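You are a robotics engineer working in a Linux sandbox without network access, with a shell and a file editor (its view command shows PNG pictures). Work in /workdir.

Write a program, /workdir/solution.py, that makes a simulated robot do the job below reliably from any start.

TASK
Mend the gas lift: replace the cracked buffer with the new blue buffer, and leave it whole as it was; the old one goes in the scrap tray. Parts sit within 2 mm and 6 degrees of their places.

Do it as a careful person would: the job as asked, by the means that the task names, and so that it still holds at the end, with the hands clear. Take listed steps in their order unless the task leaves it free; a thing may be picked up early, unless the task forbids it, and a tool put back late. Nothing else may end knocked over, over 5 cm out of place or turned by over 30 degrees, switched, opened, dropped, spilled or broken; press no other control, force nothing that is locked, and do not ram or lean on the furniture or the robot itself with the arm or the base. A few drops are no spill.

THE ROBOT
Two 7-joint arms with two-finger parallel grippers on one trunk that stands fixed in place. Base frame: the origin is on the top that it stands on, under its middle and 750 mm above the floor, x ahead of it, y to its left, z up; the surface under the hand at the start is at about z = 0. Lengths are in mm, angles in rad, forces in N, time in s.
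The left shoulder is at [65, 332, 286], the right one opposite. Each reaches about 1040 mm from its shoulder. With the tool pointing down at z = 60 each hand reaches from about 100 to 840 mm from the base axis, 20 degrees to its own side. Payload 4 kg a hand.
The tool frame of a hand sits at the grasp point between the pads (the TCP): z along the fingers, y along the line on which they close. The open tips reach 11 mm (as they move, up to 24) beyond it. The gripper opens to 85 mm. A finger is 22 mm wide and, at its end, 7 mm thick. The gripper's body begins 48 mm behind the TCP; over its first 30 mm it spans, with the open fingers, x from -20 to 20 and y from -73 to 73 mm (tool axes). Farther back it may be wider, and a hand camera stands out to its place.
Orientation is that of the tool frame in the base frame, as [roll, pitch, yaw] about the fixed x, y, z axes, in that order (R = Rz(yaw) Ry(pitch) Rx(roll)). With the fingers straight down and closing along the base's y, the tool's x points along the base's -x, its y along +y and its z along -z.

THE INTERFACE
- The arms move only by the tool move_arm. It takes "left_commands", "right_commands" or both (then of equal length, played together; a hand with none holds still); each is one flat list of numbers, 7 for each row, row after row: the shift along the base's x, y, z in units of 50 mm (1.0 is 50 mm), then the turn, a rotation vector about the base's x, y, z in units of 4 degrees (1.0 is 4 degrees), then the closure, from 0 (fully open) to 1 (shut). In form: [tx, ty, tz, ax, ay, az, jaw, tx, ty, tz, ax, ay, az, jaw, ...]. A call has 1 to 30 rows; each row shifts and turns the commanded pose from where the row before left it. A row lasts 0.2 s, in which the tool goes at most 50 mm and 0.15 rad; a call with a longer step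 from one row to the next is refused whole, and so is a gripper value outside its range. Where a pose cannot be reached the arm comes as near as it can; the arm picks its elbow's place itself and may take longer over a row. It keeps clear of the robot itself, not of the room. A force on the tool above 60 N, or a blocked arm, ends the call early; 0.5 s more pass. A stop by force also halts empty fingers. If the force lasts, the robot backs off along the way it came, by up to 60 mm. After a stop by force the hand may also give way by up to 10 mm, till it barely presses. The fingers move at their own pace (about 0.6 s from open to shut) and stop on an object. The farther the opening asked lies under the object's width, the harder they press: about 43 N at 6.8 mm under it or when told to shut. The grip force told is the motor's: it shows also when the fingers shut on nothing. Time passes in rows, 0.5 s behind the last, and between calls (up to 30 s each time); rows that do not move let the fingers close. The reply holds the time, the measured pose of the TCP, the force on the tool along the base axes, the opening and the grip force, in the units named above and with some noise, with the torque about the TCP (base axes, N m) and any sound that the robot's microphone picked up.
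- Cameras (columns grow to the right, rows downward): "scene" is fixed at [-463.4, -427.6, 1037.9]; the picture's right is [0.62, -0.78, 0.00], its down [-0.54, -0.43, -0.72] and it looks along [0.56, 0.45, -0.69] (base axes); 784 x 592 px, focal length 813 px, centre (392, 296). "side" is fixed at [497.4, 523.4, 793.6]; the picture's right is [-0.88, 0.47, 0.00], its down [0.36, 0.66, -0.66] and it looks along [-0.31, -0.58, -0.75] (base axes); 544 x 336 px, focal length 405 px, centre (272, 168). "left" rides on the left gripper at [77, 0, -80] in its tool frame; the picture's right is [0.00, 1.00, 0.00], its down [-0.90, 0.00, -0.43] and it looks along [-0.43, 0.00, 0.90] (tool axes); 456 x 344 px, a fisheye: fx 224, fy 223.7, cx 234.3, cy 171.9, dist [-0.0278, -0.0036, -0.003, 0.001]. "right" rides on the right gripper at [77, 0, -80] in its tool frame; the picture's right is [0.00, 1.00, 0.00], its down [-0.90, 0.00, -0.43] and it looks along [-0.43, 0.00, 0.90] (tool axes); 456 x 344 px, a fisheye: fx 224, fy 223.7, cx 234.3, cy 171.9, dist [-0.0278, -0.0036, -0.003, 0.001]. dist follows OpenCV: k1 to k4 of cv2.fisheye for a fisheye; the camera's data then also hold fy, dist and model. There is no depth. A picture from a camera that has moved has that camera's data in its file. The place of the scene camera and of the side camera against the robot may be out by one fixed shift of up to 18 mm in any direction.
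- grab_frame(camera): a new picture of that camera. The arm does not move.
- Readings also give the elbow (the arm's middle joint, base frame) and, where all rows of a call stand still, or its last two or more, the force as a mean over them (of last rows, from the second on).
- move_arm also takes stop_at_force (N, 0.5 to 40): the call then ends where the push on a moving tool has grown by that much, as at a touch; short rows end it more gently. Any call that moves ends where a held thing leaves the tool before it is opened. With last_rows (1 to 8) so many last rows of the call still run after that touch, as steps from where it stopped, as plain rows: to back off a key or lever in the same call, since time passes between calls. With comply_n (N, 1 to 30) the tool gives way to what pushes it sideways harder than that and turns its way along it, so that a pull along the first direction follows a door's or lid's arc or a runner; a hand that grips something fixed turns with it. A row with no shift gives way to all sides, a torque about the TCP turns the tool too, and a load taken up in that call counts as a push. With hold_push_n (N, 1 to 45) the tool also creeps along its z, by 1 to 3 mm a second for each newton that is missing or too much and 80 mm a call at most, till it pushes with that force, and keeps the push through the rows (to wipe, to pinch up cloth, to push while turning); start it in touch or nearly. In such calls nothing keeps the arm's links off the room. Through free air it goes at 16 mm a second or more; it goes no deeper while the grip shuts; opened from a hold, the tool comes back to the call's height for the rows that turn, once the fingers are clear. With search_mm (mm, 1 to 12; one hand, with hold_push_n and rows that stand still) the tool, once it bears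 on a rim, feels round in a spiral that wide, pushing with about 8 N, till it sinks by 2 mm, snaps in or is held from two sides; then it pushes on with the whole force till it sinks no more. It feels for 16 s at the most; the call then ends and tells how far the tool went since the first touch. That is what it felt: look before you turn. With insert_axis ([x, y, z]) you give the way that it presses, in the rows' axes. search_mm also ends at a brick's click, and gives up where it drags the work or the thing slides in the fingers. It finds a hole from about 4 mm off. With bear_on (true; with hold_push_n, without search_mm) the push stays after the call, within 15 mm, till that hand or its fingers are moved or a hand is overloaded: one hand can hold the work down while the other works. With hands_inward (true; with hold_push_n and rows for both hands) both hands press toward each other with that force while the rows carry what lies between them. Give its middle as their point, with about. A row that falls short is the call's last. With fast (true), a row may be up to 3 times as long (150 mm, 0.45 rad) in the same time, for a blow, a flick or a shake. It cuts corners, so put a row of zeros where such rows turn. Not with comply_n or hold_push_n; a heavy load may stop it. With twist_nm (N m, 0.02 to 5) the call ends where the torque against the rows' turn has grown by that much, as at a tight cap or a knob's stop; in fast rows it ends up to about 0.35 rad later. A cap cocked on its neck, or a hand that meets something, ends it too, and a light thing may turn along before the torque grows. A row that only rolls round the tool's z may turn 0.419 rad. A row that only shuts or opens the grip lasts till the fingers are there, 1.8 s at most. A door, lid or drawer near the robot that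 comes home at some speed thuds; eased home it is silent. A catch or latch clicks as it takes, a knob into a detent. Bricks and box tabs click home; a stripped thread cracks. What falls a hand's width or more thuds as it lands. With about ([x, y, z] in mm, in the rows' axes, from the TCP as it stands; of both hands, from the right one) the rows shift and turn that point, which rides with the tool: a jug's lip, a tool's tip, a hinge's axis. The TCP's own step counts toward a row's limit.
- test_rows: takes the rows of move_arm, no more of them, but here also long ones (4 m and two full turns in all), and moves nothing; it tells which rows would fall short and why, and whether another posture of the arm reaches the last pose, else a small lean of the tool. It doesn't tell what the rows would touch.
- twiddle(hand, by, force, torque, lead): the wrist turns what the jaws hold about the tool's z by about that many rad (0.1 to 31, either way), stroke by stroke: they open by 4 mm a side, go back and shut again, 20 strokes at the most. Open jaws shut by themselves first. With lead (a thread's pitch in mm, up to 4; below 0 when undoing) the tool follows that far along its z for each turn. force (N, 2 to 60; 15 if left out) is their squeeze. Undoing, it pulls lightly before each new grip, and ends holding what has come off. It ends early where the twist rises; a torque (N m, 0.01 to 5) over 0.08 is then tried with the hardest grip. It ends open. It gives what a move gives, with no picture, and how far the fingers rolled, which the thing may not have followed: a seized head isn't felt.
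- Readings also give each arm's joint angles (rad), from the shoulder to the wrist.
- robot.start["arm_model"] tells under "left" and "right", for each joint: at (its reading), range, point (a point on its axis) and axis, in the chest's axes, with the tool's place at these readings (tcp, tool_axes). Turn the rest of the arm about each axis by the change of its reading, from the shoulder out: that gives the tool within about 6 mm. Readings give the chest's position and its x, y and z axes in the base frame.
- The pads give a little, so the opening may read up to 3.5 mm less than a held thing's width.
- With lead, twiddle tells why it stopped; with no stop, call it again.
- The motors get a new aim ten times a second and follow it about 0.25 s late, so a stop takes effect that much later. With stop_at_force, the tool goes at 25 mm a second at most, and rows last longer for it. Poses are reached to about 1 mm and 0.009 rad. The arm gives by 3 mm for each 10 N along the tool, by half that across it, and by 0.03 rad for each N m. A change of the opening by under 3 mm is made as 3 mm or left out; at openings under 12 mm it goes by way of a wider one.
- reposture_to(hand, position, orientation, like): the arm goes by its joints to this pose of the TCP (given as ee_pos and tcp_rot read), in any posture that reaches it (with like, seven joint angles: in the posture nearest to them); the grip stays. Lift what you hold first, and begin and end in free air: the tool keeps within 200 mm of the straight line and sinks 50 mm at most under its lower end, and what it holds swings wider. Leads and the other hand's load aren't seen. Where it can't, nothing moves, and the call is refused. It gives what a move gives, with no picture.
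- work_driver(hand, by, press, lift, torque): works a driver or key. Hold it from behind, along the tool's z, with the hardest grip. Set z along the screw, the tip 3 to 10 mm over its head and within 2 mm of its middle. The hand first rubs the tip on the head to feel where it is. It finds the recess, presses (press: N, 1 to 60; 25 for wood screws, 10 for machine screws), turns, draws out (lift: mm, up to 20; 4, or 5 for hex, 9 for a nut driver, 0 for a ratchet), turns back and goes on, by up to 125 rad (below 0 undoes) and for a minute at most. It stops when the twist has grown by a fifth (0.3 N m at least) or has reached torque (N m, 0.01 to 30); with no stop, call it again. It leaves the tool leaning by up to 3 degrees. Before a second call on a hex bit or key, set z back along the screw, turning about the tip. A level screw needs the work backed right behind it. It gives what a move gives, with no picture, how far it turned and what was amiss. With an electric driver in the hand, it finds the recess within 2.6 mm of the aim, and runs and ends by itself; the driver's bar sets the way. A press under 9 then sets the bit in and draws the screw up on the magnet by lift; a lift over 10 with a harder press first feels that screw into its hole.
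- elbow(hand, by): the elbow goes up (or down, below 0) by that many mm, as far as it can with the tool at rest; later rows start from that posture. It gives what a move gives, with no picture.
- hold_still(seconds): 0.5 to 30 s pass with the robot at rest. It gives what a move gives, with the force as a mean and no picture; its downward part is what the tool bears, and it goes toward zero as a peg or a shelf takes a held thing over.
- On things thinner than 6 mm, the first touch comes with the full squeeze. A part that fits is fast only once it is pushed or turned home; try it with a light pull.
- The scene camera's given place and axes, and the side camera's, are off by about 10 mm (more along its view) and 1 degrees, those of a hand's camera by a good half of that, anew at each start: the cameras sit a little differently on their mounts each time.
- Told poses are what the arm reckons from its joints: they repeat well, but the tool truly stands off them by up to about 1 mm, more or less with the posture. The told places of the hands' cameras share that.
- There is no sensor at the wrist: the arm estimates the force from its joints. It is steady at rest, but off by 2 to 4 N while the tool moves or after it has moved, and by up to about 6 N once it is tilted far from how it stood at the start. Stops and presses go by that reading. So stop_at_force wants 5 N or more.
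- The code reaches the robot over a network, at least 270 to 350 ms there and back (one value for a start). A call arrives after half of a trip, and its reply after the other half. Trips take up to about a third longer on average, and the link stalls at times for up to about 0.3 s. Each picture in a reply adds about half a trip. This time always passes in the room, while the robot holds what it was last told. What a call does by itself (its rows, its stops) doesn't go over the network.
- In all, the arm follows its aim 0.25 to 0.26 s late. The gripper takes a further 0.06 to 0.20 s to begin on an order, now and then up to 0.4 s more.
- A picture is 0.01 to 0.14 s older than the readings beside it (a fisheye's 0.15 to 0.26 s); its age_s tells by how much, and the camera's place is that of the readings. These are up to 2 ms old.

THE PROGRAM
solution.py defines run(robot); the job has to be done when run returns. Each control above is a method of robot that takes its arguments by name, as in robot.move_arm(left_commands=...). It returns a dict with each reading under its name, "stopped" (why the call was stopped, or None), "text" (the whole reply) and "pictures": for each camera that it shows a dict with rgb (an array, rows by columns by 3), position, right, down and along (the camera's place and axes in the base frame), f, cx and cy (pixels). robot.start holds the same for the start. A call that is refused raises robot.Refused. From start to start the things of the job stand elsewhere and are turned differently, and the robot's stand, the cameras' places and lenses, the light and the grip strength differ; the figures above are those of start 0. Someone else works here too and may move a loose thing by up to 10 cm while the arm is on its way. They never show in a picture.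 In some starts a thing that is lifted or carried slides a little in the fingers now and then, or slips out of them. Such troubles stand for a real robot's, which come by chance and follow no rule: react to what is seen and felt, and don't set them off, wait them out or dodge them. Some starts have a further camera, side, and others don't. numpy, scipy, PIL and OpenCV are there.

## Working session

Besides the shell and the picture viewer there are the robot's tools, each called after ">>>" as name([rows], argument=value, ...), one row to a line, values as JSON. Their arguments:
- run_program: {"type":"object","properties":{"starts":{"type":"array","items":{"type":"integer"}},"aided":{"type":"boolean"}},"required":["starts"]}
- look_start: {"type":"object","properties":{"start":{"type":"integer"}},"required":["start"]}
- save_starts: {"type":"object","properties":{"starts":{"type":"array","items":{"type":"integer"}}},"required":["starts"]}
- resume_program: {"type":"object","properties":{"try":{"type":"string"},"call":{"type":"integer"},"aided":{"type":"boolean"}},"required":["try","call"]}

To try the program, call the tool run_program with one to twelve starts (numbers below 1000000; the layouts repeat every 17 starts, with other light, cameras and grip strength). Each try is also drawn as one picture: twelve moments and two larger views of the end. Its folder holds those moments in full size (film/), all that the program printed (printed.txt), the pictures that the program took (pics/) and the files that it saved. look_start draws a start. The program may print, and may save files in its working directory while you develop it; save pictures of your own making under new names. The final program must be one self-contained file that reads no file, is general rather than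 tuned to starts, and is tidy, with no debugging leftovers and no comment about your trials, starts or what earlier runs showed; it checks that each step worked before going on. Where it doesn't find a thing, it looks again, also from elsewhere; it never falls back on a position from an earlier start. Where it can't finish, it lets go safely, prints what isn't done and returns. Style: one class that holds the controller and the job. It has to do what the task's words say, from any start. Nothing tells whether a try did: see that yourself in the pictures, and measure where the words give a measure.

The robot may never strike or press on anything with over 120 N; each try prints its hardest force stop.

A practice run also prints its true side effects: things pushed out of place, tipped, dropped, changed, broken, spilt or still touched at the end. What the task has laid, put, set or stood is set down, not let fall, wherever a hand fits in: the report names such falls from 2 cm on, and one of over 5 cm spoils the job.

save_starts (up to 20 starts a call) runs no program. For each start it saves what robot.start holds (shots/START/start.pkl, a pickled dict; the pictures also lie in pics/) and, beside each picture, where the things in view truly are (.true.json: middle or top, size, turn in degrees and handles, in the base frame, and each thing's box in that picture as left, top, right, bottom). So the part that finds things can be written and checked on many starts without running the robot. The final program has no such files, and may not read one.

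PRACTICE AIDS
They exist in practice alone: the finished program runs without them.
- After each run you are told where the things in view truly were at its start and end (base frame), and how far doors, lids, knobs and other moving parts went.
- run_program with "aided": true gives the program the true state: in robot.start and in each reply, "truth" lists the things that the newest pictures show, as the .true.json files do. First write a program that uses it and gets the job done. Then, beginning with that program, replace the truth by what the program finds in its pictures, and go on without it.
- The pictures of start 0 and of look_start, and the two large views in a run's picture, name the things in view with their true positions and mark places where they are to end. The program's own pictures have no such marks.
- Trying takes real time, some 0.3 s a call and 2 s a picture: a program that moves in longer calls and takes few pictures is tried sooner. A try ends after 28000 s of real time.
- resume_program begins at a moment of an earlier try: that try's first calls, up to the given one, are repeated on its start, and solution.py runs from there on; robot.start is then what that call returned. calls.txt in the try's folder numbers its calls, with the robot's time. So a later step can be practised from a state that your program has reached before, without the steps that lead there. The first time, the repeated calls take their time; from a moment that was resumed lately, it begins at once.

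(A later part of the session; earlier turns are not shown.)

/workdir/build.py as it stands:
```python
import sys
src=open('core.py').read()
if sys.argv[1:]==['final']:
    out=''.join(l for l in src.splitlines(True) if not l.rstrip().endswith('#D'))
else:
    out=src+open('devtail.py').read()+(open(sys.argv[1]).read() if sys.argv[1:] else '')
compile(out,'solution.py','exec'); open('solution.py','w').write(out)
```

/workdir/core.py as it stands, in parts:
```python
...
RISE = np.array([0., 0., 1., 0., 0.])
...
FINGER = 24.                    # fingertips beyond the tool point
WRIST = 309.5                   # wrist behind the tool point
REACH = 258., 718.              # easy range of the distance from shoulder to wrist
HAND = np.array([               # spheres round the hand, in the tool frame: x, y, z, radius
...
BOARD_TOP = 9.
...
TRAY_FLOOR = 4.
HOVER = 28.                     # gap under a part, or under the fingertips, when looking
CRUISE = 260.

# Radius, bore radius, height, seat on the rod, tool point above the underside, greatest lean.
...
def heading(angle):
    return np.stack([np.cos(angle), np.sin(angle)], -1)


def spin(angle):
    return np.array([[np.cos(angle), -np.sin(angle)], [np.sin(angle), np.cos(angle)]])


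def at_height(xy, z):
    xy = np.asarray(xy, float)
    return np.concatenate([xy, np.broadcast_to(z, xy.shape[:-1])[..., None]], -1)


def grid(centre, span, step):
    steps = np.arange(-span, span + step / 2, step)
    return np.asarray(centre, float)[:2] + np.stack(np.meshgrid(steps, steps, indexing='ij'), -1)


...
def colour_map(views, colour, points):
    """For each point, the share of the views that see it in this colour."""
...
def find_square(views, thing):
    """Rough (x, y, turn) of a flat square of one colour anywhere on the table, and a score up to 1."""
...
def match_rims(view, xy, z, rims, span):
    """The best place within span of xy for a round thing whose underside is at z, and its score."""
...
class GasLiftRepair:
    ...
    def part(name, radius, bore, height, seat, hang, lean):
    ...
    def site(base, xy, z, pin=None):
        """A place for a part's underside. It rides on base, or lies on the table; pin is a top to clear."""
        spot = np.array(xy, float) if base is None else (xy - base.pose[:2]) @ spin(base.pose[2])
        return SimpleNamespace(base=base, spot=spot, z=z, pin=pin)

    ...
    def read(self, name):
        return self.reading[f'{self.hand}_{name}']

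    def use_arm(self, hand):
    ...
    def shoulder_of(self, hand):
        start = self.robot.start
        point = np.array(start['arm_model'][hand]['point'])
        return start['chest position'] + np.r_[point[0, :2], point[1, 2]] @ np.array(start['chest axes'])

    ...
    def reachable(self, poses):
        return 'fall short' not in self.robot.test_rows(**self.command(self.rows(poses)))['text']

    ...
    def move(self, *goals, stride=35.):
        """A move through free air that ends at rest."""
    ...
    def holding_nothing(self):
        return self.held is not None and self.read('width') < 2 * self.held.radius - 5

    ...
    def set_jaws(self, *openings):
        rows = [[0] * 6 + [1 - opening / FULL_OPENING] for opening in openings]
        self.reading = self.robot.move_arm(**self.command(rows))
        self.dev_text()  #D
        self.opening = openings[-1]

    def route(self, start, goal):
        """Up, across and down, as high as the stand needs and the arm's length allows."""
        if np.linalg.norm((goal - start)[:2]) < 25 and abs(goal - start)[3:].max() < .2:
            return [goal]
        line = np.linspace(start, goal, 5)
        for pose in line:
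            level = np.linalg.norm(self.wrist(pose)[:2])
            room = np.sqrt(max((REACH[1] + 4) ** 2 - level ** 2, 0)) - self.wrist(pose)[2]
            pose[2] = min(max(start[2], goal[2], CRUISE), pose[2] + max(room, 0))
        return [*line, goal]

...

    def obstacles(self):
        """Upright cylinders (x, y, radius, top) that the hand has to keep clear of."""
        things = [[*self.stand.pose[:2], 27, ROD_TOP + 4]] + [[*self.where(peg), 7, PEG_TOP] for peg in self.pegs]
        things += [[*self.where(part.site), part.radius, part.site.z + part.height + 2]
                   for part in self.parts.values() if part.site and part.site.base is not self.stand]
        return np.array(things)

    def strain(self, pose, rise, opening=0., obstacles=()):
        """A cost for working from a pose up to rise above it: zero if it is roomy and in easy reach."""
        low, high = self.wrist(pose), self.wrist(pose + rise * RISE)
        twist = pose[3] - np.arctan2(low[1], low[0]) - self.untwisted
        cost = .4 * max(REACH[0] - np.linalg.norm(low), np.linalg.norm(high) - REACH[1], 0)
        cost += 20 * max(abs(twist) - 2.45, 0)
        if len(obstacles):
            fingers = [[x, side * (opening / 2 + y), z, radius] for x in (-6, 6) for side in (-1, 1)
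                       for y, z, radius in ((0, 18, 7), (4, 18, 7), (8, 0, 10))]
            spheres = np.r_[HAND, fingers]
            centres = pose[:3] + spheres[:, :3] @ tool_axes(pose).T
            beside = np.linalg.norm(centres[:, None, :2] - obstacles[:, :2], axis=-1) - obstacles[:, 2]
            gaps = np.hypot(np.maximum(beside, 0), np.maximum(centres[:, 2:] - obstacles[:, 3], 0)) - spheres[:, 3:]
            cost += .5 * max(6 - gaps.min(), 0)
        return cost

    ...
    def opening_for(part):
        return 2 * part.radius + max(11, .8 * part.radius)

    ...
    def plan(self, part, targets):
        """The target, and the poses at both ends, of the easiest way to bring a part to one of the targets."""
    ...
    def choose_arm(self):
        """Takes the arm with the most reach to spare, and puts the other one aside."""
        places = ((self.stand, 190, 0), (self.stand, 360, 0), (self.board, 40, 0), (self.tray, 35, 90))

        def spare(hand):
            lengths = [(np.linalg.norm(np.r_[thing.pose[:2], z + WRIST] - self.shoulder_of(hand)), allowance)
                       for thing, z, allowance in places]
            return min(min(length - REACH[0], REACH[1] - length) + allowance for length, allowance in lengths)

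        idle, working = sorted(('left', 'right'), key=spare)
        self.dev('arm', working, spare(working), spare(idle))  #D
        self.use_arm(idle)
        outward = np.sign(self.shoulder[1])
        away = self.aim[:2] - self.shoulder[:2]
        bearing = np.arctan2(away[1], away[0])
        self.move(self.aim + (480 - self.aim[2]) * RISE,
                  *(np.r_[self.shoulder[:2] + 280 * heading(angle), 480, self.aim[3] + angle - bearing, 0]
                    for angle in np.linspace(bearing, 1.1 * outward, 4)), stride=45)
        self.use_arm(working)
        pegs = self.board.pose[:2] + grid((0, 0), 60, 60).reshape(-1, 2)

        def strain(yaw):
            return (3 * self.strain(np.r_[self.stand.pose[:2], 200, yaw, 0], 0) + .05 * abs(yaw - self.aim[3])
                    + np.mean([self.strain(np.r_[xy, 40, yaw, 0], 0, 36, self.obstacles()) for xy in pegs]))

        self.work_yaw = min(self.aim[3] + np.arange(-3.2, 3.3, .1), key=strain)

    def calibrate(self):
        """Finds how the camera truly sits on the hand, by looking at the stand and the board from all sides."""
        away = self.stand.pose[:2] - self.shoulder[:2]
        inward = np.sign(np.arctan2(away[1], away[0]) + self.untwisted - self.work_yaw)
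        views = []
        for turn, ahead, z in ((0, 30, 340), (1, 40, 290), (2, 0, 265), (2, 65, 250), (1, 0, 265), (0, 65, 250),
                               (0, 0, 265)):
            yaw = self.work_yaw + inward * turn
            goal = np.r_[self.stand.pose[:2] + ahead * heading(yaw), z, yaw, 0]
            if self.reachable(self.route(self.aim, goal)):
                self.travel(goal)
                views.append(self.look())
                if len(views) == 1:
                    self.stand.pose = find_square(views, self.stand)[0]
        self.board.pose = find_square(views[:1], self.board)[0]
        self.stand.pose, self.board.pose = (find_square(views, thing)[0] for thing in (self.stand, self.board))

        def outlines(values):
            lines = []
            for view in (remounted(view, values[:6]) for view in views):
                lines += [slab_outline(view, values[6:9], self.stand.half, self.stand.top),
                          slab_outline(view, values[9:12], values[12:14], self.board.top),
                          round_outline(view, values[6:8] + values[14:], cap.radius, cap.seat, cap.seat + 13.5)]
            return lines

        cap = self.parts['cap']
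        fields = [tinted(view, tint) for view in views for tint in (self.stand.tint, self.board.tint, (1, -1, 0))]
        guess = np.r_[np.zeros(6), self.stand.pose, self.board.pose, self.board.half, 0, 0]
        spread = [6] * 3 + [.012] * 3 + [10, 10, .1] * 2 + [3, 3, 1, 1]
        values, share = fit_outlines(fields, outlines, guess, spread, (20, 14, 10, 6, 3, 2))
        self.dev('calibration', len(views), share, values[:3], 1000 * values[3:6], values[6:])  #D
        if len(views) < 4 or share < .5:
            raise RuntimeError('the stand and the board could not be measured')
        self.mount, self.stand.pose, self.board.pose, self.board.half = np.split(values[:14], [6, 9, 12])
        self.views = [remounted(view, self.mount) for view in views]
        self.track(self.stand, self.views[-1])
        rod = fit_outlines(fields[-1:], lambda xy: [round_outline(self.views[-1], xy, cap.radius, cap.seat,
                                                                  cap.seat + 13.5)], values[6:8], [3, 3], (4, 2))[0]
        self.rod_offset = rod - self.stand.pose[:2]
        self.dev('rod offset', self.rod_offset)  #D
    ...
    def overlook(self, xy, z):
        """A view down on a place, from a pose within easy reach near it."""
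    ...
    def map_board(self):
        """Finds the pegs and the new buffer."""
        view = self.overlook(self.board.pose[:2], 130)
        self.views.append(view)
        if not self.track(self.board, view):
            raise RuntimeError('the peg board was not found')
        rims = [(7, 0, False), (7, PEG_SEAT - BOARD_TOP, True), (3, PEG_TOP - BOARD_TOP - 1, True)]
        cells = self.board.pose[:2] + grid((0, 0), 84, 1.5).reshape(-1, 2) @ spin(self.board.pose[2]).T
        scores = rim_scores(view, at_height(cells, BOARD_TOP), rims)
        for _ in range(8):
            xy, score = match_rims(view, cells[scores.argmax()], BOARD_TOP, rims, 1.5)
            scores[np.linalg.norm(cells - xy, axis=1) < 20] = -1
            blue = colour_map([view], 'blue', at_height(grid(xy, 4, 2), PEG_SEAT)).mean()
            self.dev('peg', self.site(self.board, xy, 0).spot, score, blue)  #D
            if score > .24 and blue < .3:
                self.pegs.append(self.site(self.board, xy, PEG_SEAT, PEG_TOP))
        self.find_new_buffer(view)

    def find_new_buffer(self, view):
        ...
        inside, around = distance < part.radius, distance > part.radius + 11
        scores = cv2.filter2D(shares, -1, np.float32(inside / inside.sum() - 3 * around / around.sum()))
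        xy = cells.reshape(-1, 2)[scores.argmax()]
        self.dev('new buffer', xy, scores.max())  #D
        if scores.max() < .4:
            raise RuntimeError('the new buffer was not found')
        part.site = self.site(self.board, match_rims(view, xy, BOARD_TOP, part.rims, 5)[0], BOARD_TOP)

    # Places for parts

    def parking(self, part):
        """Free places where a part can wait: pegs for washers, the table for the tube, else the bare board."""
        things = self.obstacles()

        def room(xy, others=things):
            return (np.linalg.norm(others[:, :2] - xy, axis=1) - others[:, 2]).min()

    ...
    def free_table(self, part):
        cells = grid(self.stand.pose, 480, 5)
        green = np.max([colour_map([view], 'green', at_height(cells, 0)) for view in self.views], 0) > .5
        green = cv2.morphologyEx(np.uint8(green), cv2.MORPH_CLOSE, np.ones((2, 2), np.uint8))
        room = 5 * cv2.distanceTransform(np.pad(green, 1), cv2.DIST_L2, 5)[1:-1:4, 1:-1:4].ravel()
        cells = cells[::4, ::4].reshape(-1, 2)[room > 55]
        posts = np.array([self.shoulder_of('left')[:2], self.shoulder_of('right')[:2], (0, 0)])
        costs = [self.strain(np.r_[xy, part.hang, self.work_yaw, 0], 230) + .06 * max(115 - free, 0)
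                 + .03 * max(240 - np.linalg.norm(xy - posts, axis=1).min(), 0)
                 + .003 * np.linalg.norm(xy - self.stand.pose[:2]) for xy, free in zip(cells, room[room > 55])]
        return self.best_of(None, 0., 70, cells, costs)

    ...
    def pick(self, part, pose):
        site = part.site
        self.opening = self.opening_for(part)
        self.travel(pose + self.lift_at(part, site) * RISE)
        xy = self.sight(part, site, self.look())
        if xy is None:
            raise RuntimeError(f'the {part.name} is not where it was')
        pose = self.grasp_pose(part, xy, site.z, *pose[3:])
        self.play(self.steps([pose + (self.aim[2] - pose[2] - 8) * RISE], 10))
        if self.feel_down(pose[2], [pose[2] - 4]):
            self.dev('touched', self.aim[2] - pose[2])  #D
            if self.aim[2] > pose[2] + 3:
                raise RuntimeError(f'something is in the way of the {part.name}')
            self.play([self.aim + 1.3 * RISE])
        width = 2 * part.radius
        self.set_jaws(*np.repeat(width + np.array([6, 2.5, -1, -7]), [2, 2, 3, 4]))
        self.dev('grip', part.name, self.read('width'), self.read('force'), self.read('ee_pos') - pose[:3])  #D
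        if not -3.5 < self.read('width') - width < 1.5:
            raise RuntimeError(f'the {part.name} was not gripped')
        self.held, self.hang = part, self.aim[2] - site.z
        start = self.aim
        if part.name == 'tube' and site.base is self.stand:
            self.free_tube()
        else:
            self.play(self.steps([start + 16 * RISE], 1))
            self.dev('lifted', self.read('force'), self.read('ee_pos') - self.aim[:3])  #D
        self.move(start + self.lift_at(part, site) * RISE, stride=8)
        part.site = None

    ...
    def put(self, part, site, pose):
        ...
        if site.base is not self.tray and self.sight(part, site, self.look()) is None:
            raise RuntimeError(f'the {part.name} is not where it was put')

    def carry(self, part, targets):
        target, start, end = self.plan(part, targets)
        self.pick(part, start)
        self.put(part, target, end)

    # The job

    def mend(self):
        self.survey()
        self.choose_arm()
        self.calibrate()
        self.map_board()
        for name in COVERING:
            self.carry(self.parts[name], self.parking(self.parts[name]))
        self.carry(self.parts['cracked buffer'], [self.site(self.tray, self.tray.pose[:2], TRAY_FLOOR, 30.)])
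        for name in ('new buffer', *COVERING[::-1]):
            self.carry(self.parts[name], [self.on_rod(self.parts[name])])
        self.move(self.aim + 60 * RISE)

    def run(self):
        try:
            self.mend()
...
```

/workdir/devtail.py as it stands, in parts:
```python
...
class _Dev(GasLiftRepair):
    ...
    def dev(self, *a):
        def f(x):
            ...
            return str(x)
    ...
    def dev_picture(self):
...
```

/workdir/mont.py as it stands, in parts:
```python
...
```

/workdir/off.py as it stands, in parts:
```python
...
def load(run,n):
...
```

>>> run_program(starts=[0,1,2,12])

```text
start 0: the program ran to its end; ended at 569 s after 190 calls; force stops 0; side effects: none; picture: runs/019_start0/film.png
truly, at the start (base frame, mm): gas lift stand middle [309.0, 57.0, 105.0], turned -92.0 degrees; blue buffer middle [189.0, -187.0, 18.0], turned 158.0 degrees; outer tube middle [309.0, 57.0, 130.0], turned -92.0 degrees; thrust washer middle [309.0, 57.0, 197.0], turned -92.0 degrees; retaining cap middle [309.0, 57.0, 206.0], turned -92.0 degrees; scrap top [188.0, 229.0, 4.0], turned -104.0 degrees; gas lift leaflet middle [530.0, -26.0, 133.0], turned -100.0 degrees; peg board middle [253.0, -142.0, 13.0], turned -89.0 degrees
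truly, at the end (base frame, mm): gas lift stand middle [309.0, 57.0, 105.0], turned -92.0 degrees; blue buffer middle [256.0, -176.0, 18.0], turned 157.0 degrees; thrust washer middle [247.0, -141.0, 19.0], turned -92.0 degrees; ball bearing middle [315.0, -210.0, 12.0], turned -93.0 degrees; thrust washer middle [311.0, -140.0, 19.0], turned -92.0 degrees; outer tube middle [328.0, 218.0, 66.0], turned -92.0 degrees; thrust washer middle [310.0, -80.0, 19.0], turned -92.0 degrees; retaining cap middle [182.0, -93.0, 16.0], turned -93.0 degrees; cracked buffer middle [186.0, 233.0, 13.0], turned -93.0 degrees; scrap top [188.0, 230.0, 4.0], turned -104.0 degrees; peg board middle [252.0, -142.0, 13.0], turned -88.0 degrees; stool cover middle [171.0, -532.0, 22.0], its own corners [[64.0, -498.0, 1.0], [159.0, -609.0, 7.0], [186.0, -558.0, 60.0], [263.0, -398.0, 1.0]], 25% lying open; gas lift leaflet middle [530.0, -26.0, 133.0], turned -100.0 degrees; scrap tray middle [188.0, 230.0, 15.0], turned -104.0 degrees; orange work t-shirt middle [133.0, 642.0, 44.0], its own corners (two of the hem, then the upper outer ends) [[141.0, 548.0, 3.0], [115.0, 652.0, 2.0], [261.0, 561.0, 12.0], [73.0, 573.0, 1.0]], the middle of its top edge [165.0, 752.0, 5.0], 12% lying open
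Not done: the new buffer is not where it was.

start 1: the program crashed; ended at 7 s after 8 calls; force stops 0; side effects: none; picture: runs/019_start1/film.png
truly, at the start (base frame, mm): gas lift stand middle [327.0, -82.0, 105.0], turned -76.0 degrees; blue buffer middle [294.0, -322.0, 18.0], turned -61.0 degrees; outer tube middle [327.0, -82.0, 130.0], turned -76.0 degrees; thrust washer middle [327.0, -82.0, 197.0], turned -76.0 degrees; retaining cap middle [327.0, -82.0, 206.0], turned -76.0 degrees; scrap top [229.0, 87.0, 4.0], turned -78.0 degrees
truly, at the end (base frame, mm): gas lift stand middle [327.0, -82.0, 105.0], turned -76.0 degrees; blue buffer middle [294.0, -322.0, 18.0], turned -61.0 degrees; outer tube middle [327.0, -82.0, 130.0], turned -76.0 degrees; thrust washer middle [327.0, -82.0, 197.0], turned -76.0 degrees; retaining cap middle [327.0, -82.0, 206.0], turned -76.0 degrees; scrap top [229.0, 87.0, 4.0], turned -78.0 degrees
Traceback (most recent call last):
  File "solution.py", line 811, in run
    j = _Dev(robot); j.run(); j.dev('END')
                     ~~~~~^^
  File "solution.py", line 784, in run
    self.mend()
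    ~~~~~~~~~^^
  File "solution.py", line 773, in mend
    self.calibrate()
    ~~~~~~~~~~~~~~^^
  File "solution.py", line 534, in calibrate
    self.board.pose = find_square(views[:1], self.board)[0]
                      ~~~~~~~~~~~^^^^^^^^^^^^^^^^^^^^^^^
  File "solution.py", line 134, in find_square
    scores = cv2.filter2D(shares, -1, kernel, borderType=cv2.BORDER_CONSTANT)
cv2.error: OpenCV(4.12.0) :-1: error: (-5:Bad argument) in function 'filter2D'
> Overload resolution failed:
>  - src is not a numpy array, neither a scalar
>  - Expected Ptr<cv::UMat> for argument 'src'

start 2: the program ran to its end; ended at 5 s after 1 calls; force stops 0; side effects: none; picture: runs/019_start2/film.png
truly, at the start (base frame, mm): gas lift stand middle [225.0, 288.0, 105.0], turned -137.0 degrees; blue buffer middle [69.0, 78.0, 18.0], turned -121.0 degrees; outer tube middle [225.0, 288.0, 130.0], turned -137.0 degrees; thrust washer middle [225.0, 288.0, 197.0], turned -137.0 degrees; retaining cap middle [225.0, 288.0, 206.0], turned -137.0 degrees; scrap top [378.0, 390.0, 4.0], turned -108.0 degrees; gas lift leaflet middle [443.0, 19.0, 133.0], turned -144.0 degrees; scrap tray middle [378.0, 390.0, 15.0], turned -108.0 degrees
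truly, at the end (base frame, mm): gas lift stand middle [225.0, 288.0, 105.0], turned -137.0 degrees; blue buffer middle [69.0, 78.0, 18.0], turned -121.0 degrees; outer tube middle [225.0, 288.0, 130.0], turned -137.0 degrees; thrust washer middle [225.0, 288.0, 197.0], turned -137.0 degrees; retaining cap middle [225.0, 288.0, 206.0], turned -137.0 degrees; scrap top [378.0, 390.0, 4.0], turned -108.0 degrees; scrap tray middle [378.0, 390.0, 15.0], turned -108.0 degrees
Not done: the arm was stopped: stopped in row 17 (right hand): the arm was blocked; the commanded pose is now the measured one.

start 12: the program ran to its end; ended at 2 s after 1 calls; force stops 0; side effects: none; picture: runs/019_start12/film.png
truly, at the start (base frame, mm): gas lift stand middle [297.0, -301.0, 105.0], turned -40.0 degrees; blue buffer middle [493.0, -527.0, 18.0], turned 5.0 degrees; outer tube middle [297.0, -301.0, 130.0], turned -40.0 degrees; thrust washer middle [297.0, -301.0, 197.0], turned -40.0 degrees; retaining cap middle [297.0, -301.0, 206.0], turned -40.0 degrees; scrap top [160.0, -211.0, 4.0], turned -47.0 degrees; gas lift leaflet middle [649.0, -149.0, 133.0], turned -43.0 degrees
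truly, at the end (base frame, mm): gas lift stand middle [297.0, -301.0, 105.0], turned -40.0 degrees; blue buffer middle [493.0, -527.0, 18.0], turned 5.0 degrees; outer tube middle [297.0, -301.0, 130.0], turned -40.0 degrees; thrust washer middle [297.0, -301.0, 197.0], turned -40.0 degrees; retaining cap middle [297.0, -301.0, 206.0], turned -40.0 degrees; scrap top [160.0, -211.0, 4.0], turned -47.0 degrees; gas lift leaflet middle [649.0, -149.0, 133.0], turned -43.0 degrees
Not done: the arm did not get to where it was sent.
```

```bash
cd /workdir; for s in 1 2 12; do cat runs/019_start$s/log.txt | cut -c1-330; done; tail -12 runs/019_start0/log.txt; python3 mont.py v/m.png 3 0.6 $(ls runs/019_start2/film/*.png | sed -n '1p;7p;$p') $(ls runs/019_start1/film/*.png | tail -1) $(ls runs/019_start12/film/*.png | sed -n '1p;$p')
```

```text
0 p0 survey stand 0.79 peg board 0.77 scrap tray 0.90
0 p0 arm left 57.21 -31.41
0 p0 survey stand 0.84 peg board 0.81 scrap tray 0.95
0 p0 arm left 14.73 -20.60
5 p0 TEXT the right forearm leant on something, up to 26 N
5 p0 TEXT stopped in row 17 (right hand): the arm was blocked; the commanded pose is now the measured one
5 p0 END
0 p0 survey stand 0.89 peg board 0.91 scrap tray 0.98
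0 p0 arm right -1.20 -156.54
2 p0 TEXT left hand out of reach, approached as far as the arm can: row 2 (row 2: joint 6 at its end (1 is at the shoulder); short by 20.0 mm and 0.0 rad)
2 p0 END
522 p35 plan cracked buffer 0.00 [308.34 57.32 190.00 -0.30 0.00] [194.00 228.00 32.00 -0.30 0.00]
528 p36 track stand [0.30 0.05 0.00] 0.91
528 p36 sight cracked buffer [-0.35 0.40] 0.31
537 p36 grip cracked buffer 21.10 [1.7, 0.8, 0.9] [0.26 0.13 -0.10]
541 p36 lifted [1.4, -0.6, -3.6] [0.76 -0.37 0.40]
549 p37 track tray [186.00 232.00 1.31] 0.82
549 p37 in hand cracked buffer [-0.13 -0.25] 0.29 21.10
556 p37 down True -0.30 -26.30 [0.3, 0.8, 0.7]
562 p37 plan new buffer 2.53 [188.81 -182.66 38.85 -1.77 -0.22] [304.81 58.56 191.85 -0.30 -0.22]
568 p38 track peg board [0.26 -0.72 -0.00] 0.94
568 p38 sight new buffer [1.50 3.75] 0.03
568 p38 END
```

View /workdir/v/m.png

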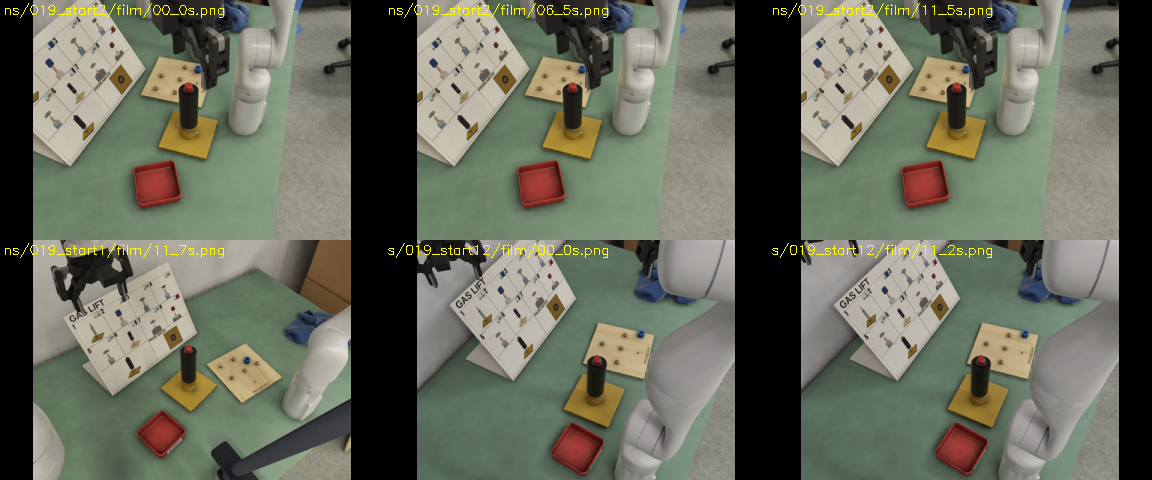

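```bash
cd /workdir && ls shots/2/pics | grep png; python3 mont.py v/m.png 3 0.75 shots/2/pics/*right.png shots/2/pics/*left.png shots/2/pics/*scene.png shots/13/pics/*scene.png shots/4/pics/*scene.png shots/5/pics/*scene.png; python3 -c "
import pickle
for s in range(17):
    d=pickle.load(open(f'shots/{s}/start.pkl','rb')); print(s,{k:v['position'] for k,v in d['pictures'].items() if k in('scene','side')},d['left_elbow'],d['right_elbow'])"
```

```text
000_left.png
000_right.png
000_scene.png
000_side.png
0 {'scene': array([-463.4, -427.6, 1037.9]), 'side': array([497.4, 523.4, 793.6])} [47.9, 395.2, 700.9] [214.9, -261.0, 671.1]
1 {'scene': array([-142.7,  240.6,  838.5]), 'side': array([  92.4, -585.9,  836.8])} [119.0, 304.9, 702.1] [52.2, -392.0, 702.1]
2 {'scene': array([497.7, 776.8, 797.8]), 'side': array([-296.2,   98.9,  820.4])} [33.9, 302.0, 705.0] [175.0, -207.1, 672.0]
3 {'scene': array([-72.3, 351.2, 801.2]), 'side': array([ 575.2, -578.3,  800.4])} [125.0, 280.9, 698.9] [62.0, -415.0, 698.1]
4 {'scene': array([ 522.1, -860.1,  714.9]), 'side': array([  711.5, -1438.4,  1153.3])} [176.0, 212.0, 673.0] [84.9, -251.1, 699.0]
5 {'scene': array([105.7, 786.2, 749. ]), 'side': array([-105.1, -280. ,  888.8])} [69.9, 338.1, 706.0] [184.0, -188.2, 662.0]
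6 {'scene': array([ 334.5, 1095.2,  792.5]), 'side': array([ 162.1, -612.5,  627.5])} [57.0, 512.9, 665.0] [228.9, -197.9, 648.0]
7 {'scene': array([-244.5, -190.6,  822.1]), 'side': array([  143.2, -1576.3,  1051.8])} [171.1, 172.0, 659.9] [130.0, -359.7, 699.9]
8 {'scene': array([-174.3, -362.6,  781.9]), 'side': array([-183.2,  936.4, 1003.9])} [55.9, 333.8, 707.0] [177.9, -202.9, 669.0]
9 {'scene': array([-199.2,  296.1,  784.1]), 'side': array([  55.5, -688.8,  783.7])} [118.1, 301.1, 702.0] [54.9, -424.0, 695.8]
10 {'scene': array([  527.7, -1080.1,   871.9]), 'side': array([   1.1,   42. , 1045.3])} [214.1, 262.1, 671.0] [54.9, -347.0, 705.9]
11 {'scene': array([-434.2,  674.6,  876. ]), 'side': array([ -346.7, -1303.9,  1084.4])} [143.8, 263.9, 693.1] [54.1, -339.0, 706.0]
12 {'scene': array([-160.9, -121.5,  877.1]), 'side': array([ 557.2, -824.6,  877.6])} [225.9, 179.0, 642.0] [33.0, -309.0, 705.1]
13 {'scene': array([457.5, 839.3, 766. ]), 'side': array([-488.6, -148.2,  994.2])} [44.0, 330.0, 706.1] [168.8, -211.0, 673.9]
14 {'scene': array([ 129.8, -750.2,  694.1]), 'side': array([381. , 545. , 694.8])} [141.0, 288.1, 697.0] [47.0, -342.9, 706.1]
15 {'scene': array([-148.1, -311.2,  816.4]), 'side': array([-49.5, 611.1, 816.8])} [63.0, 336.1, 707.1] [167.0, -226.0, 679.0]
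16 {'scene': array([ 306. , -900.9,  692.8]), 'side': array([-536.6,  109.3,  888.9])} [228.9, 207.9, 652.1] [139.0, -317.1, 699.1]
```

View /workdir/v/m.png

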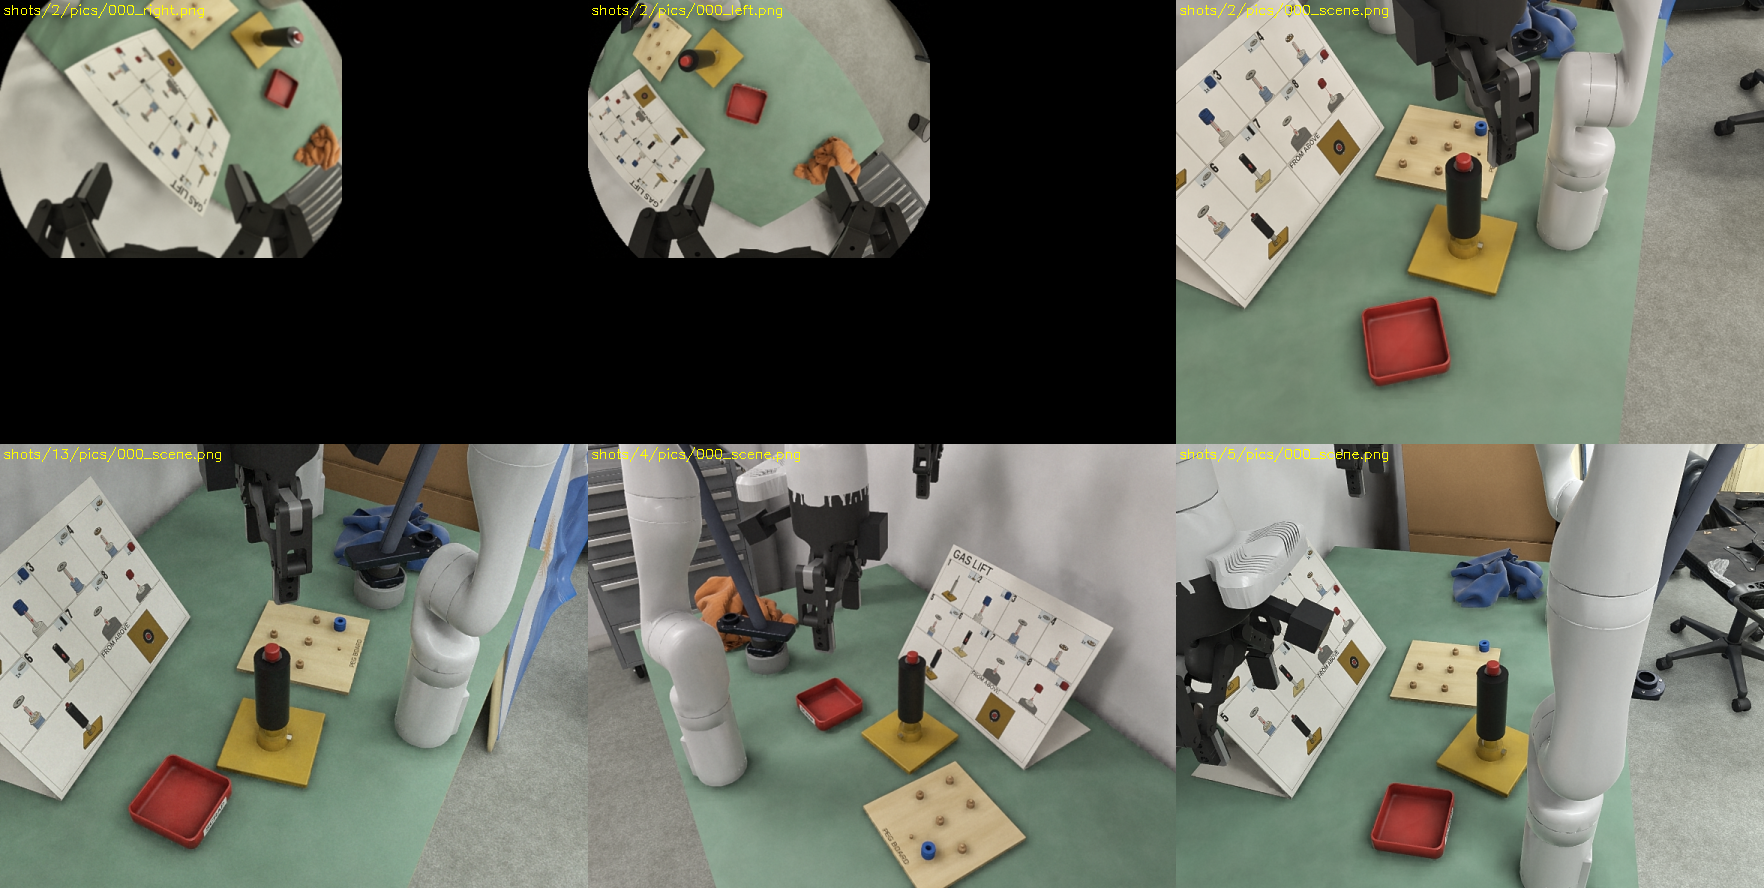

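View /workdir/runs/019_start2/film.png

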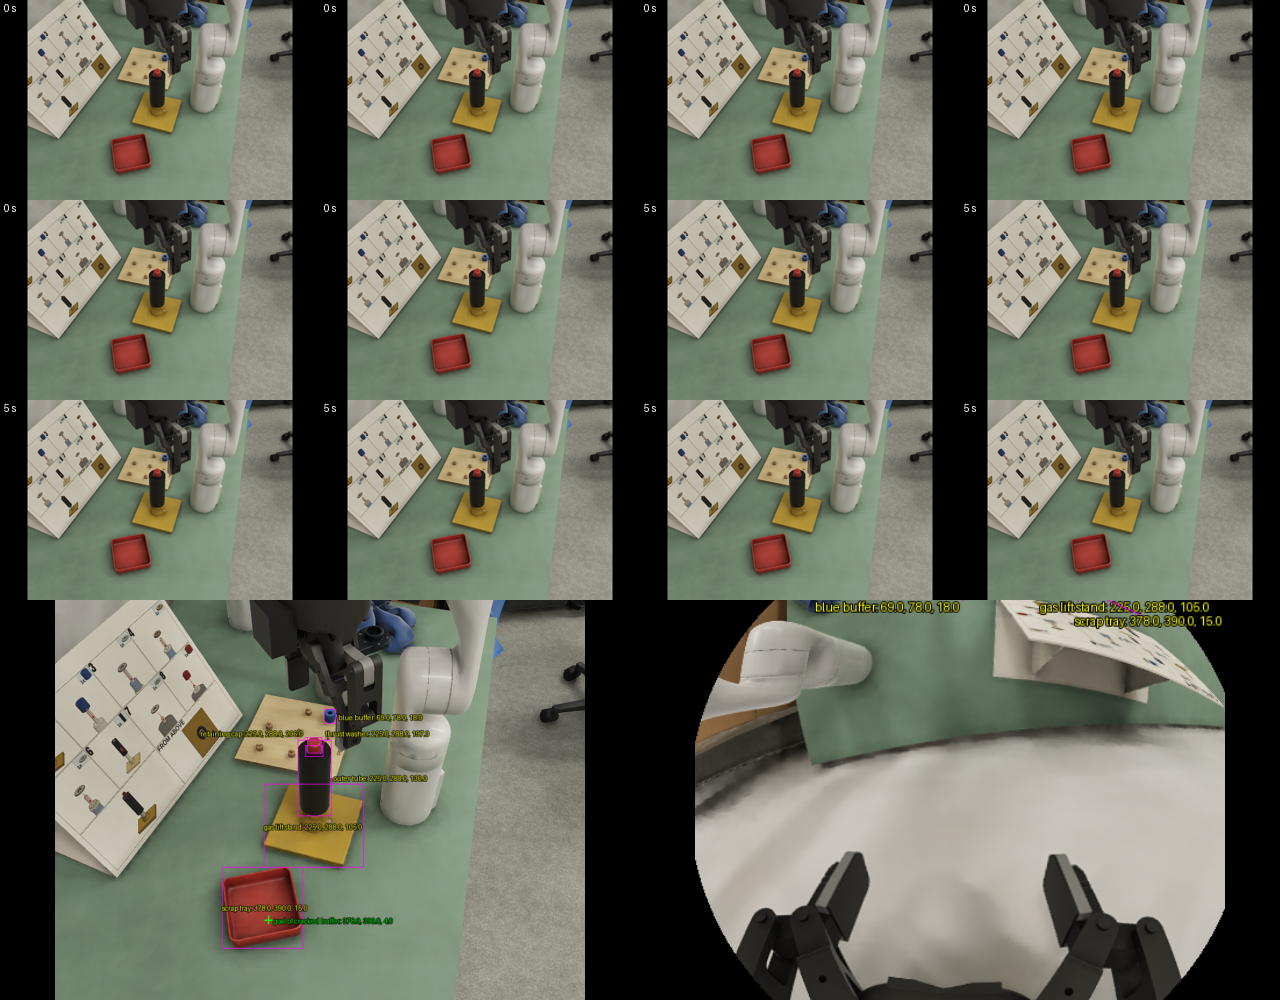

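```bash
cd /workdir
python3 - <<'E'
s=open('/workdir/core.py').read()
def rep(a,b):
    global s
    assert s.count(a)==1,(s.count(a),a)
    s=s.replace(a,b)
def between(a,b,new):
    global s
    i=s.index(a); j=s.index(b,i); s=s[:i]+new+s[j:]
rep("""WRIST = 309.5                   # wrist behind the tool point
""","""UPPER_ARM, FOREARM = 421., 314.
WRIST = 309.5                   # wrist behind the tool point
""")
rep("CRUISE = 260.\n","CRUISE = 260., 355.             # range of heights for crossing the table\n")
between("        line = np.linspace(start, goal, 5)","        return [*line, goal]","""        line = np.linspace(start, goal, 5)
        for pose in line:
            lowest, pose[2] = min(start[2], goal[2]), np.clip(max(start[2], goal[2]), *CRUISE)
            while pose[2] > lowest + 5 and self.overreach(pose) > 4:
                pose[2] -= 5
""")
rep("""    def obstacles(self):""","""    def overreach(self, pose):
        \"\"\"By about how far a pose lies outside the easy range of the elbow and of the wrist's bend.\"\"\"
        wrist = self.wrist(pose)
        length = np.linalg.norm(wrist)
        cosine = (length ** 2 + FOREARM ** 2 - UPPER_ARM ** 2) / (2 * length * FOREARM)
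        forearm_rise = np.arcsin(wrist[2] / length) - np.arccos(np.clip(cosine, -1, 1))
        bend = forearm_rise + pose[4] * np.cos(pose[3] - np.arctan2(wrist[1], wrist[0]))
        return max(REACH[0] - length, length - REACH[1], 200 * (bend - .38), 0)

    def obstacles(self):""")
between("        low, high = self.wrist(pose)","        if len(obstacles):","""        wrist = self.wrist(pose)
        twist = pose[3] - np.arctan2(wrist[1], wrist[0]) - self.untwisted
        cost = .4 * max(self.overreach(pose), self.overreach(pose + rise * RISE)) + 20 * max(abs(twist) - 2.45, 0)
""")
between("        self.use_arm(idle)","        self.use_arm(working)","""        pegs = self.board.pose[:2] + grid((0, 0), 60, 60).reshape(-1, 2)
        ends = np.r_[pegs, [self.stand.pose[:2], self.tray.pose[:2]]]
        self.use_arm(idle)
        self.fold_arm(np.linspace(self.shoulder_of(working)[:2], ends, 12).reshape(-1, 2))
""")
rep("""        self.use_arm(working)
        pegs = self.board.pose[:2] + grid((0, 0), 60, 60).reshape(-1, 2)
""","""        self.use_arm(working)
""")
rep("""    def calibrate(self):""","""    def fold_arm(self, busy):
        \"\"\"Draws the hand in to its shoulder, and swings it no farther than it takes to leave busy places free.\"\"\"
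        away = self.aim[:2] - self.shoulder[:2]
        bearing = np.arctan2(away[1], away[0])

        def folded(swing):
            return np.r_[self.shoulder[:2] + 165 * heading(bearing + swing), 440, self.aim[3] + swing, 0]

        def cost(swing):
            return max(250 - np.linalg.norm(busy - folded(swing)[:2], axis=1).min(), 0) / 30 + abs(swing)

        for swing in sorted(np.sign(self.shoulder[1]) * np.arange(0, 2.5, .1), key=cost):
            way = [folded(part) for part in np.linspace(0, swing, 6)]
            if self.reachable(way):
                self.dev('fold', swing, cost(swing), way[-1])  #D
                self.move(*way)
                return

    def calibrate(self):""")
rep("""                if len(views) == 1:
                    self.stand.pose = find_square(views, self.stand)[0]
        self.board.pose = find_square(views[:1], self.board)[0]
""","""                if len(views) == 1:
                    self.stand.pose = find_square(views, self.stand)[0]
        if len(views) < 4:
            raise RuntimeError('the stand is out of reach')
""")
rep("if len(views) < 4 or share < .5:","if share < .5:")
# tube spot
between("        room = 5 * cv2.distanceTransform","        posts =","""        low = green.copy()
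        for thing in (self.stand, self.board, self.tray):
            low[(abs((cells - thing.pose[:2]) @ spin(thing.pose[2])) < thing.half + 25).all(-1)] = 1
        room, headroom = (5 * cv2.distanceTransform(np.pad(free, 1), cv2.DIST_L2, 5)[1:-1:4, 1:-1:4].ravel()
                          for free in (green, low))
        cells = cells[::4, ::4].reshape(-1, 2)[room > 50]
        cramped = (np.maximum(95 - room, 0) + 1.5 * np.maximum(125 - headroom, 0))[room > 50]
""")
rep("+ .06 * max(115 - free, 0)","+ .05 * lack")
rep("for xy, free in zip(cells, room[room > 55])]","for xy, lack in zip(cells, cramped)]")
# new buffer
between("        self.find_new_buffer(view)","    # Places for parts","""        self.spot(self.parts['new buffer'], view)

    def ground(self, xy):
        \"\"\"The site on whatever lies under a point: the board, the stand's plate, the tray or the table.\"\"\"
        for base, z in ((self.board, BOARD_TOP), (self.stand, self.stand.top), (self.tray, TRAY_FLOOR)):
            if (abs((xy - base.pose[:2]) @ spin(base.pose[2])) < base.half).all():
                return self.site(base, xy, z)
        return self.site(None, xy, 0.)

    def spot(self, part, view):
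        \"\"\"Looks all over a view for a part, and notes its site. Tells whether it was seen.\"\"\"
        cells = grid(view.eye, 300, 2)
        shares = colour_map([view], 'blue', at_height(cells, BOARD_TOP + 12))
        distance = np.linalg.norm(grid((0, 0), 30, 2), axis=-1)
        inside, around = distance < part.radius, distance > part.radius + 11
        scores = cv2.filter2D(shares, -1, np.float32(inside / inside.sum() - 3 * around / around.sum()))
        xy = cells.reshape(-1, 2)[scores.argmax()]
        xy, score = match_rims(view, xy, self.ground(xy).z, part.rims, 9)
        self.dev('spot', part.name, xy, scores.max(), score)  #D
        if scores.max() > .4 and score > .25:
            part.site = self.ground(xy)
        return part.site is not None

    def search(self, part):
        for xy in (self.aim[:2], self.board.pose[:2], self.stand.pose[:2], self.tray.pose[:2]):
            if self.spot(part, self.overlook(xy, 150 if np.linalg.norm(xy - self.stand.pose[:2]) > 150 else 260)):
                return
        raise RuntimeError(f'the {part.name} was not found')

""")
rep("""        if xy is None:
            raise RuntimeError(f'the {part.name} is not where it was')""","""        if xy is None:
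            part.site = None
            raise RuntimeError(f'the {part.name} is not where it was')""")
between("    def carry(self","    # The job","""    def carry(self, part, targets):
        \"\"\"Brings a part to the handiest of the targets, starting over from what it sees after a mishap.\"\"\"
        for attempt in range(4):
            try:
                if self.held is None:
                    if part.site is None:
                        self.search(part)
                    target, start, end = self.plan(part, targets)
                    self.pick(part, start)
                self.put(part, target, end)
                return
            except RuntimeError as mishap:
                self.dev('MISHAP', mishap, self.read('width'), self.aim)  #D
                self.robot.grab_frame(camera=self.hand); self.dev_picture()  #D
                if attempt == 3 or self.holding_nothing():
                    raise
                if self.held is None:
                    self.set_jaws(*[self.opening_for(part)] * 3)
                self.move(self.aim + 50 * RISE, stride=10)

""")
open('/workdir/core.py','w').write(s)
E
python3 build.py
```

```text
(no output)
```

>>> run_program(starts=[1,2,12,4])

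```text
start 1: the program ran to its end; ended at 9 s after 9 calls; force stops 0; side effects: none; picture: runs/020_start1/film.png
truly, at the start (base frame, mm): gas lift stand middle [327.0, -82.0, 105.0], turned -76.0 degrees; blue buffer middle [294.0, -322.0, 18.0], turned -61.0 degrees; outer tube middle [327.0, -82.0, 130.0], turned -76.0 degrees; thrust washer middle [327.0, -82.0, 197.0], turned -76.0 degrees; retaining cap middle [327.0, -82.0, 206.0], turned -76.0 degrees; scrap top [229.0, 87.0, 4.0], turned -78.0 degrees
truly, at the end (base frame, mm): gas lift stand middle [327.0, -82.0, 105.0], turned -76.0 degrees; blue buffer middle [294.0, -322.0, 18.0], turned -61.0 degrees; outer tube middle [327.0, -82.0, 130.0], turned -76.0 degrees; thrust washer middle [327.0, -82.0, 197.0], turned -76.0 degrees; retaining cap middle [327.0, -82.0, 206.0], turned -76.0 degrees; scrap top [229.0, 87.0, 4.0], turned -78.0 degrees
Not done: the stand is out of reach.

start 2: the program ran to its end; ended at 33 s after 34 calls; force stops 0; side effects: none; picture: runs/020_start2/film.png
truly, at the start (base frame, mm): gas lift stand middle [225.0, 288.0, 105.0], turned -137.0 degrees; blue buffer middle [69.0, 78.0, 18.0], turned -121.0 degrees; outer tube middle [225.0, 288.0, 130.0], turned -137.0 degrees; thrust washer middle [225.0, 288.0, 197.0], turned -137.0 degrees; retaining cap middle [225.0, 288.0, 206.0], turned -137.0 degrees; scrap top [378.0, 390.0, 4.0], turned -108.0 degrees; gas lift leaflet middle [443.0, 19.0, 133.0], turned -144.0 degrees; scrap tray middle [378.0, 390.0, 15.0], turned -108.0 degrees
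truly, at the end (base frame, mm): gas lift stand middle [225.0, 288.0, 105.0], turned -137.0 degrees; blue buffer middle [69.0, 78.0, 18.0], turned -121.0 degrees; outer tube middle [225.0, 288.0, 130.0], turned -137.0 degrees; thrust washer middle [225.0, 288.0, 197.0], turned -137.0 degrees; retaining cap middle [225.0, 288.0, 206.0], turned -137.0 degrees; scrap top [378.0, 390.0, 4.0], turned -108.0 degrees; scrap tray middle [378.0, 390.0, 15.0], turned -108.0 degrees; peg board middle [145.0, 81.0, 13.0], turned -135.0 degrees; gas lift leaflet middle [443.0, 19.0, 133.0], turned -144.0 degrees
Not done: a place to look at is out of reach.

start 12: the program ran to its end; ended at 1725 s after 442 calls; force stops 0; side effects: none; picture: runs/020_start12/film.png
truly, at the start (base frame, mm): gas lift stand middle [297.0, -301.0, 105.0], turned -40.0 degrees; blue buffer middle [493.0, -527.0, 18.0], turned 5.0 degrees; outer tube middle [297.0, -301.0, 130.0], turned -40.0 degrees; thrust washer middle [297.0, -301.0, 197.0], turned -40.0 degrees; retaining cap middle [297.0, -301.0, 206.0], turned -40.0 degrees; scrap top [160.0, -211.0, 4.0], turned -47.0 degrees; gas lift leaflet middle [649.0, -149.0, 133.0], turned -43.0 degrees
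truly, at the end (base frame, mm): gas lift stand middle [297.0, -301.0, 105.0], turned -40.0 degrees; blue buffer middle [297.0, -301.0, 171.0], turned 7.0 degrees; outer tube middle [296.0, -300.0, 130.0], turned -43.0 degrees; thrust washer middle [297.0, -301.0, 197.0], turned -38.0 degrees; retaining cap middle [297.0, -301.0, 207.0], turned -84.0 degrees; cracked buffer middle [163.0, -208.0, 13.0], turned 101.0 degrees; scrap top [160.0, -211.0, 4.0], turned -47.0 degrees; scrap tray middle [160.0, -211.0, 15.0], turned -47.0 degrees; peg board middle [463.0, -442.0, 13.0], turned -32.0 degrees; gas lift leaflet middle [649.0, -149.0, 133.0], turned -43.0 degrees
The gas lift is mended.

start 4: the program ran to its end; ended at 246 s after 114 calls; force stops 0; side effects: gl tube is still touched; picture: runs/020_start4/film.png
truly, at the start (base frame, mm): gas lift stand middle [389.0, -167.0, 105.0], turned -33.0 degrees; blue buffer middle [472.0, -416.0, 18.0], turned -71.0 degrees; outer tube middle [389.0, -167.0, 130.0], turned -33.0 degrees; thrust washer middle [389.0, -167.0, 197.0], turned -33.0 degrees; retaining cap middle [389.0, -167.0, 206.0], turned -33.0 degrees; scrap top [203.0, -123.0, 4.0], turned -38.0 degrees; gas lift leaflet middle [525.0, 16.0, 133.0], turned -43.0 degrees; peg board middle [484.0, -350.0, 13.0], turned -45.0 degrees
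truly, at the end (base frame, mm): gas lift stand middle [389.0, -167.0, 105.0], turned -33.0 degrees; blue buffer middle [472.0, -416.0, 18.0], turned -71.0 degrees; thrust washer middle [390.0, -168.0, 181.0], turned -36.0 degrees; ball bearing middle [390.0, -168.0, 185.0], turned -36.0 degrees; thrust washer middle [292.0, -424.0, 124.0], turned -36.0 degrees; outer tube middle [292.0, -424.0, 66.0], turned -36.0 degrees; thrust washer middle [527.0, -308.0, 19.0], turned -36.0 degrees; retaining cap middle [401.0, -362.0, 16.0], turned -35.0 degrees; cracked buffer middle [390.0, -168.0, 171.0], turned -36.0 degrees; scrap top [203.0, -123.0, 4.0], turned -38.0 degrees; peg board middle [484.0, -350.0, 13.0], turned -45.0 degrees; scrap tray middle [203.0, -123.0, 15.0], turned -38.0 degrees
Not done: the tube did not go to its place.
```

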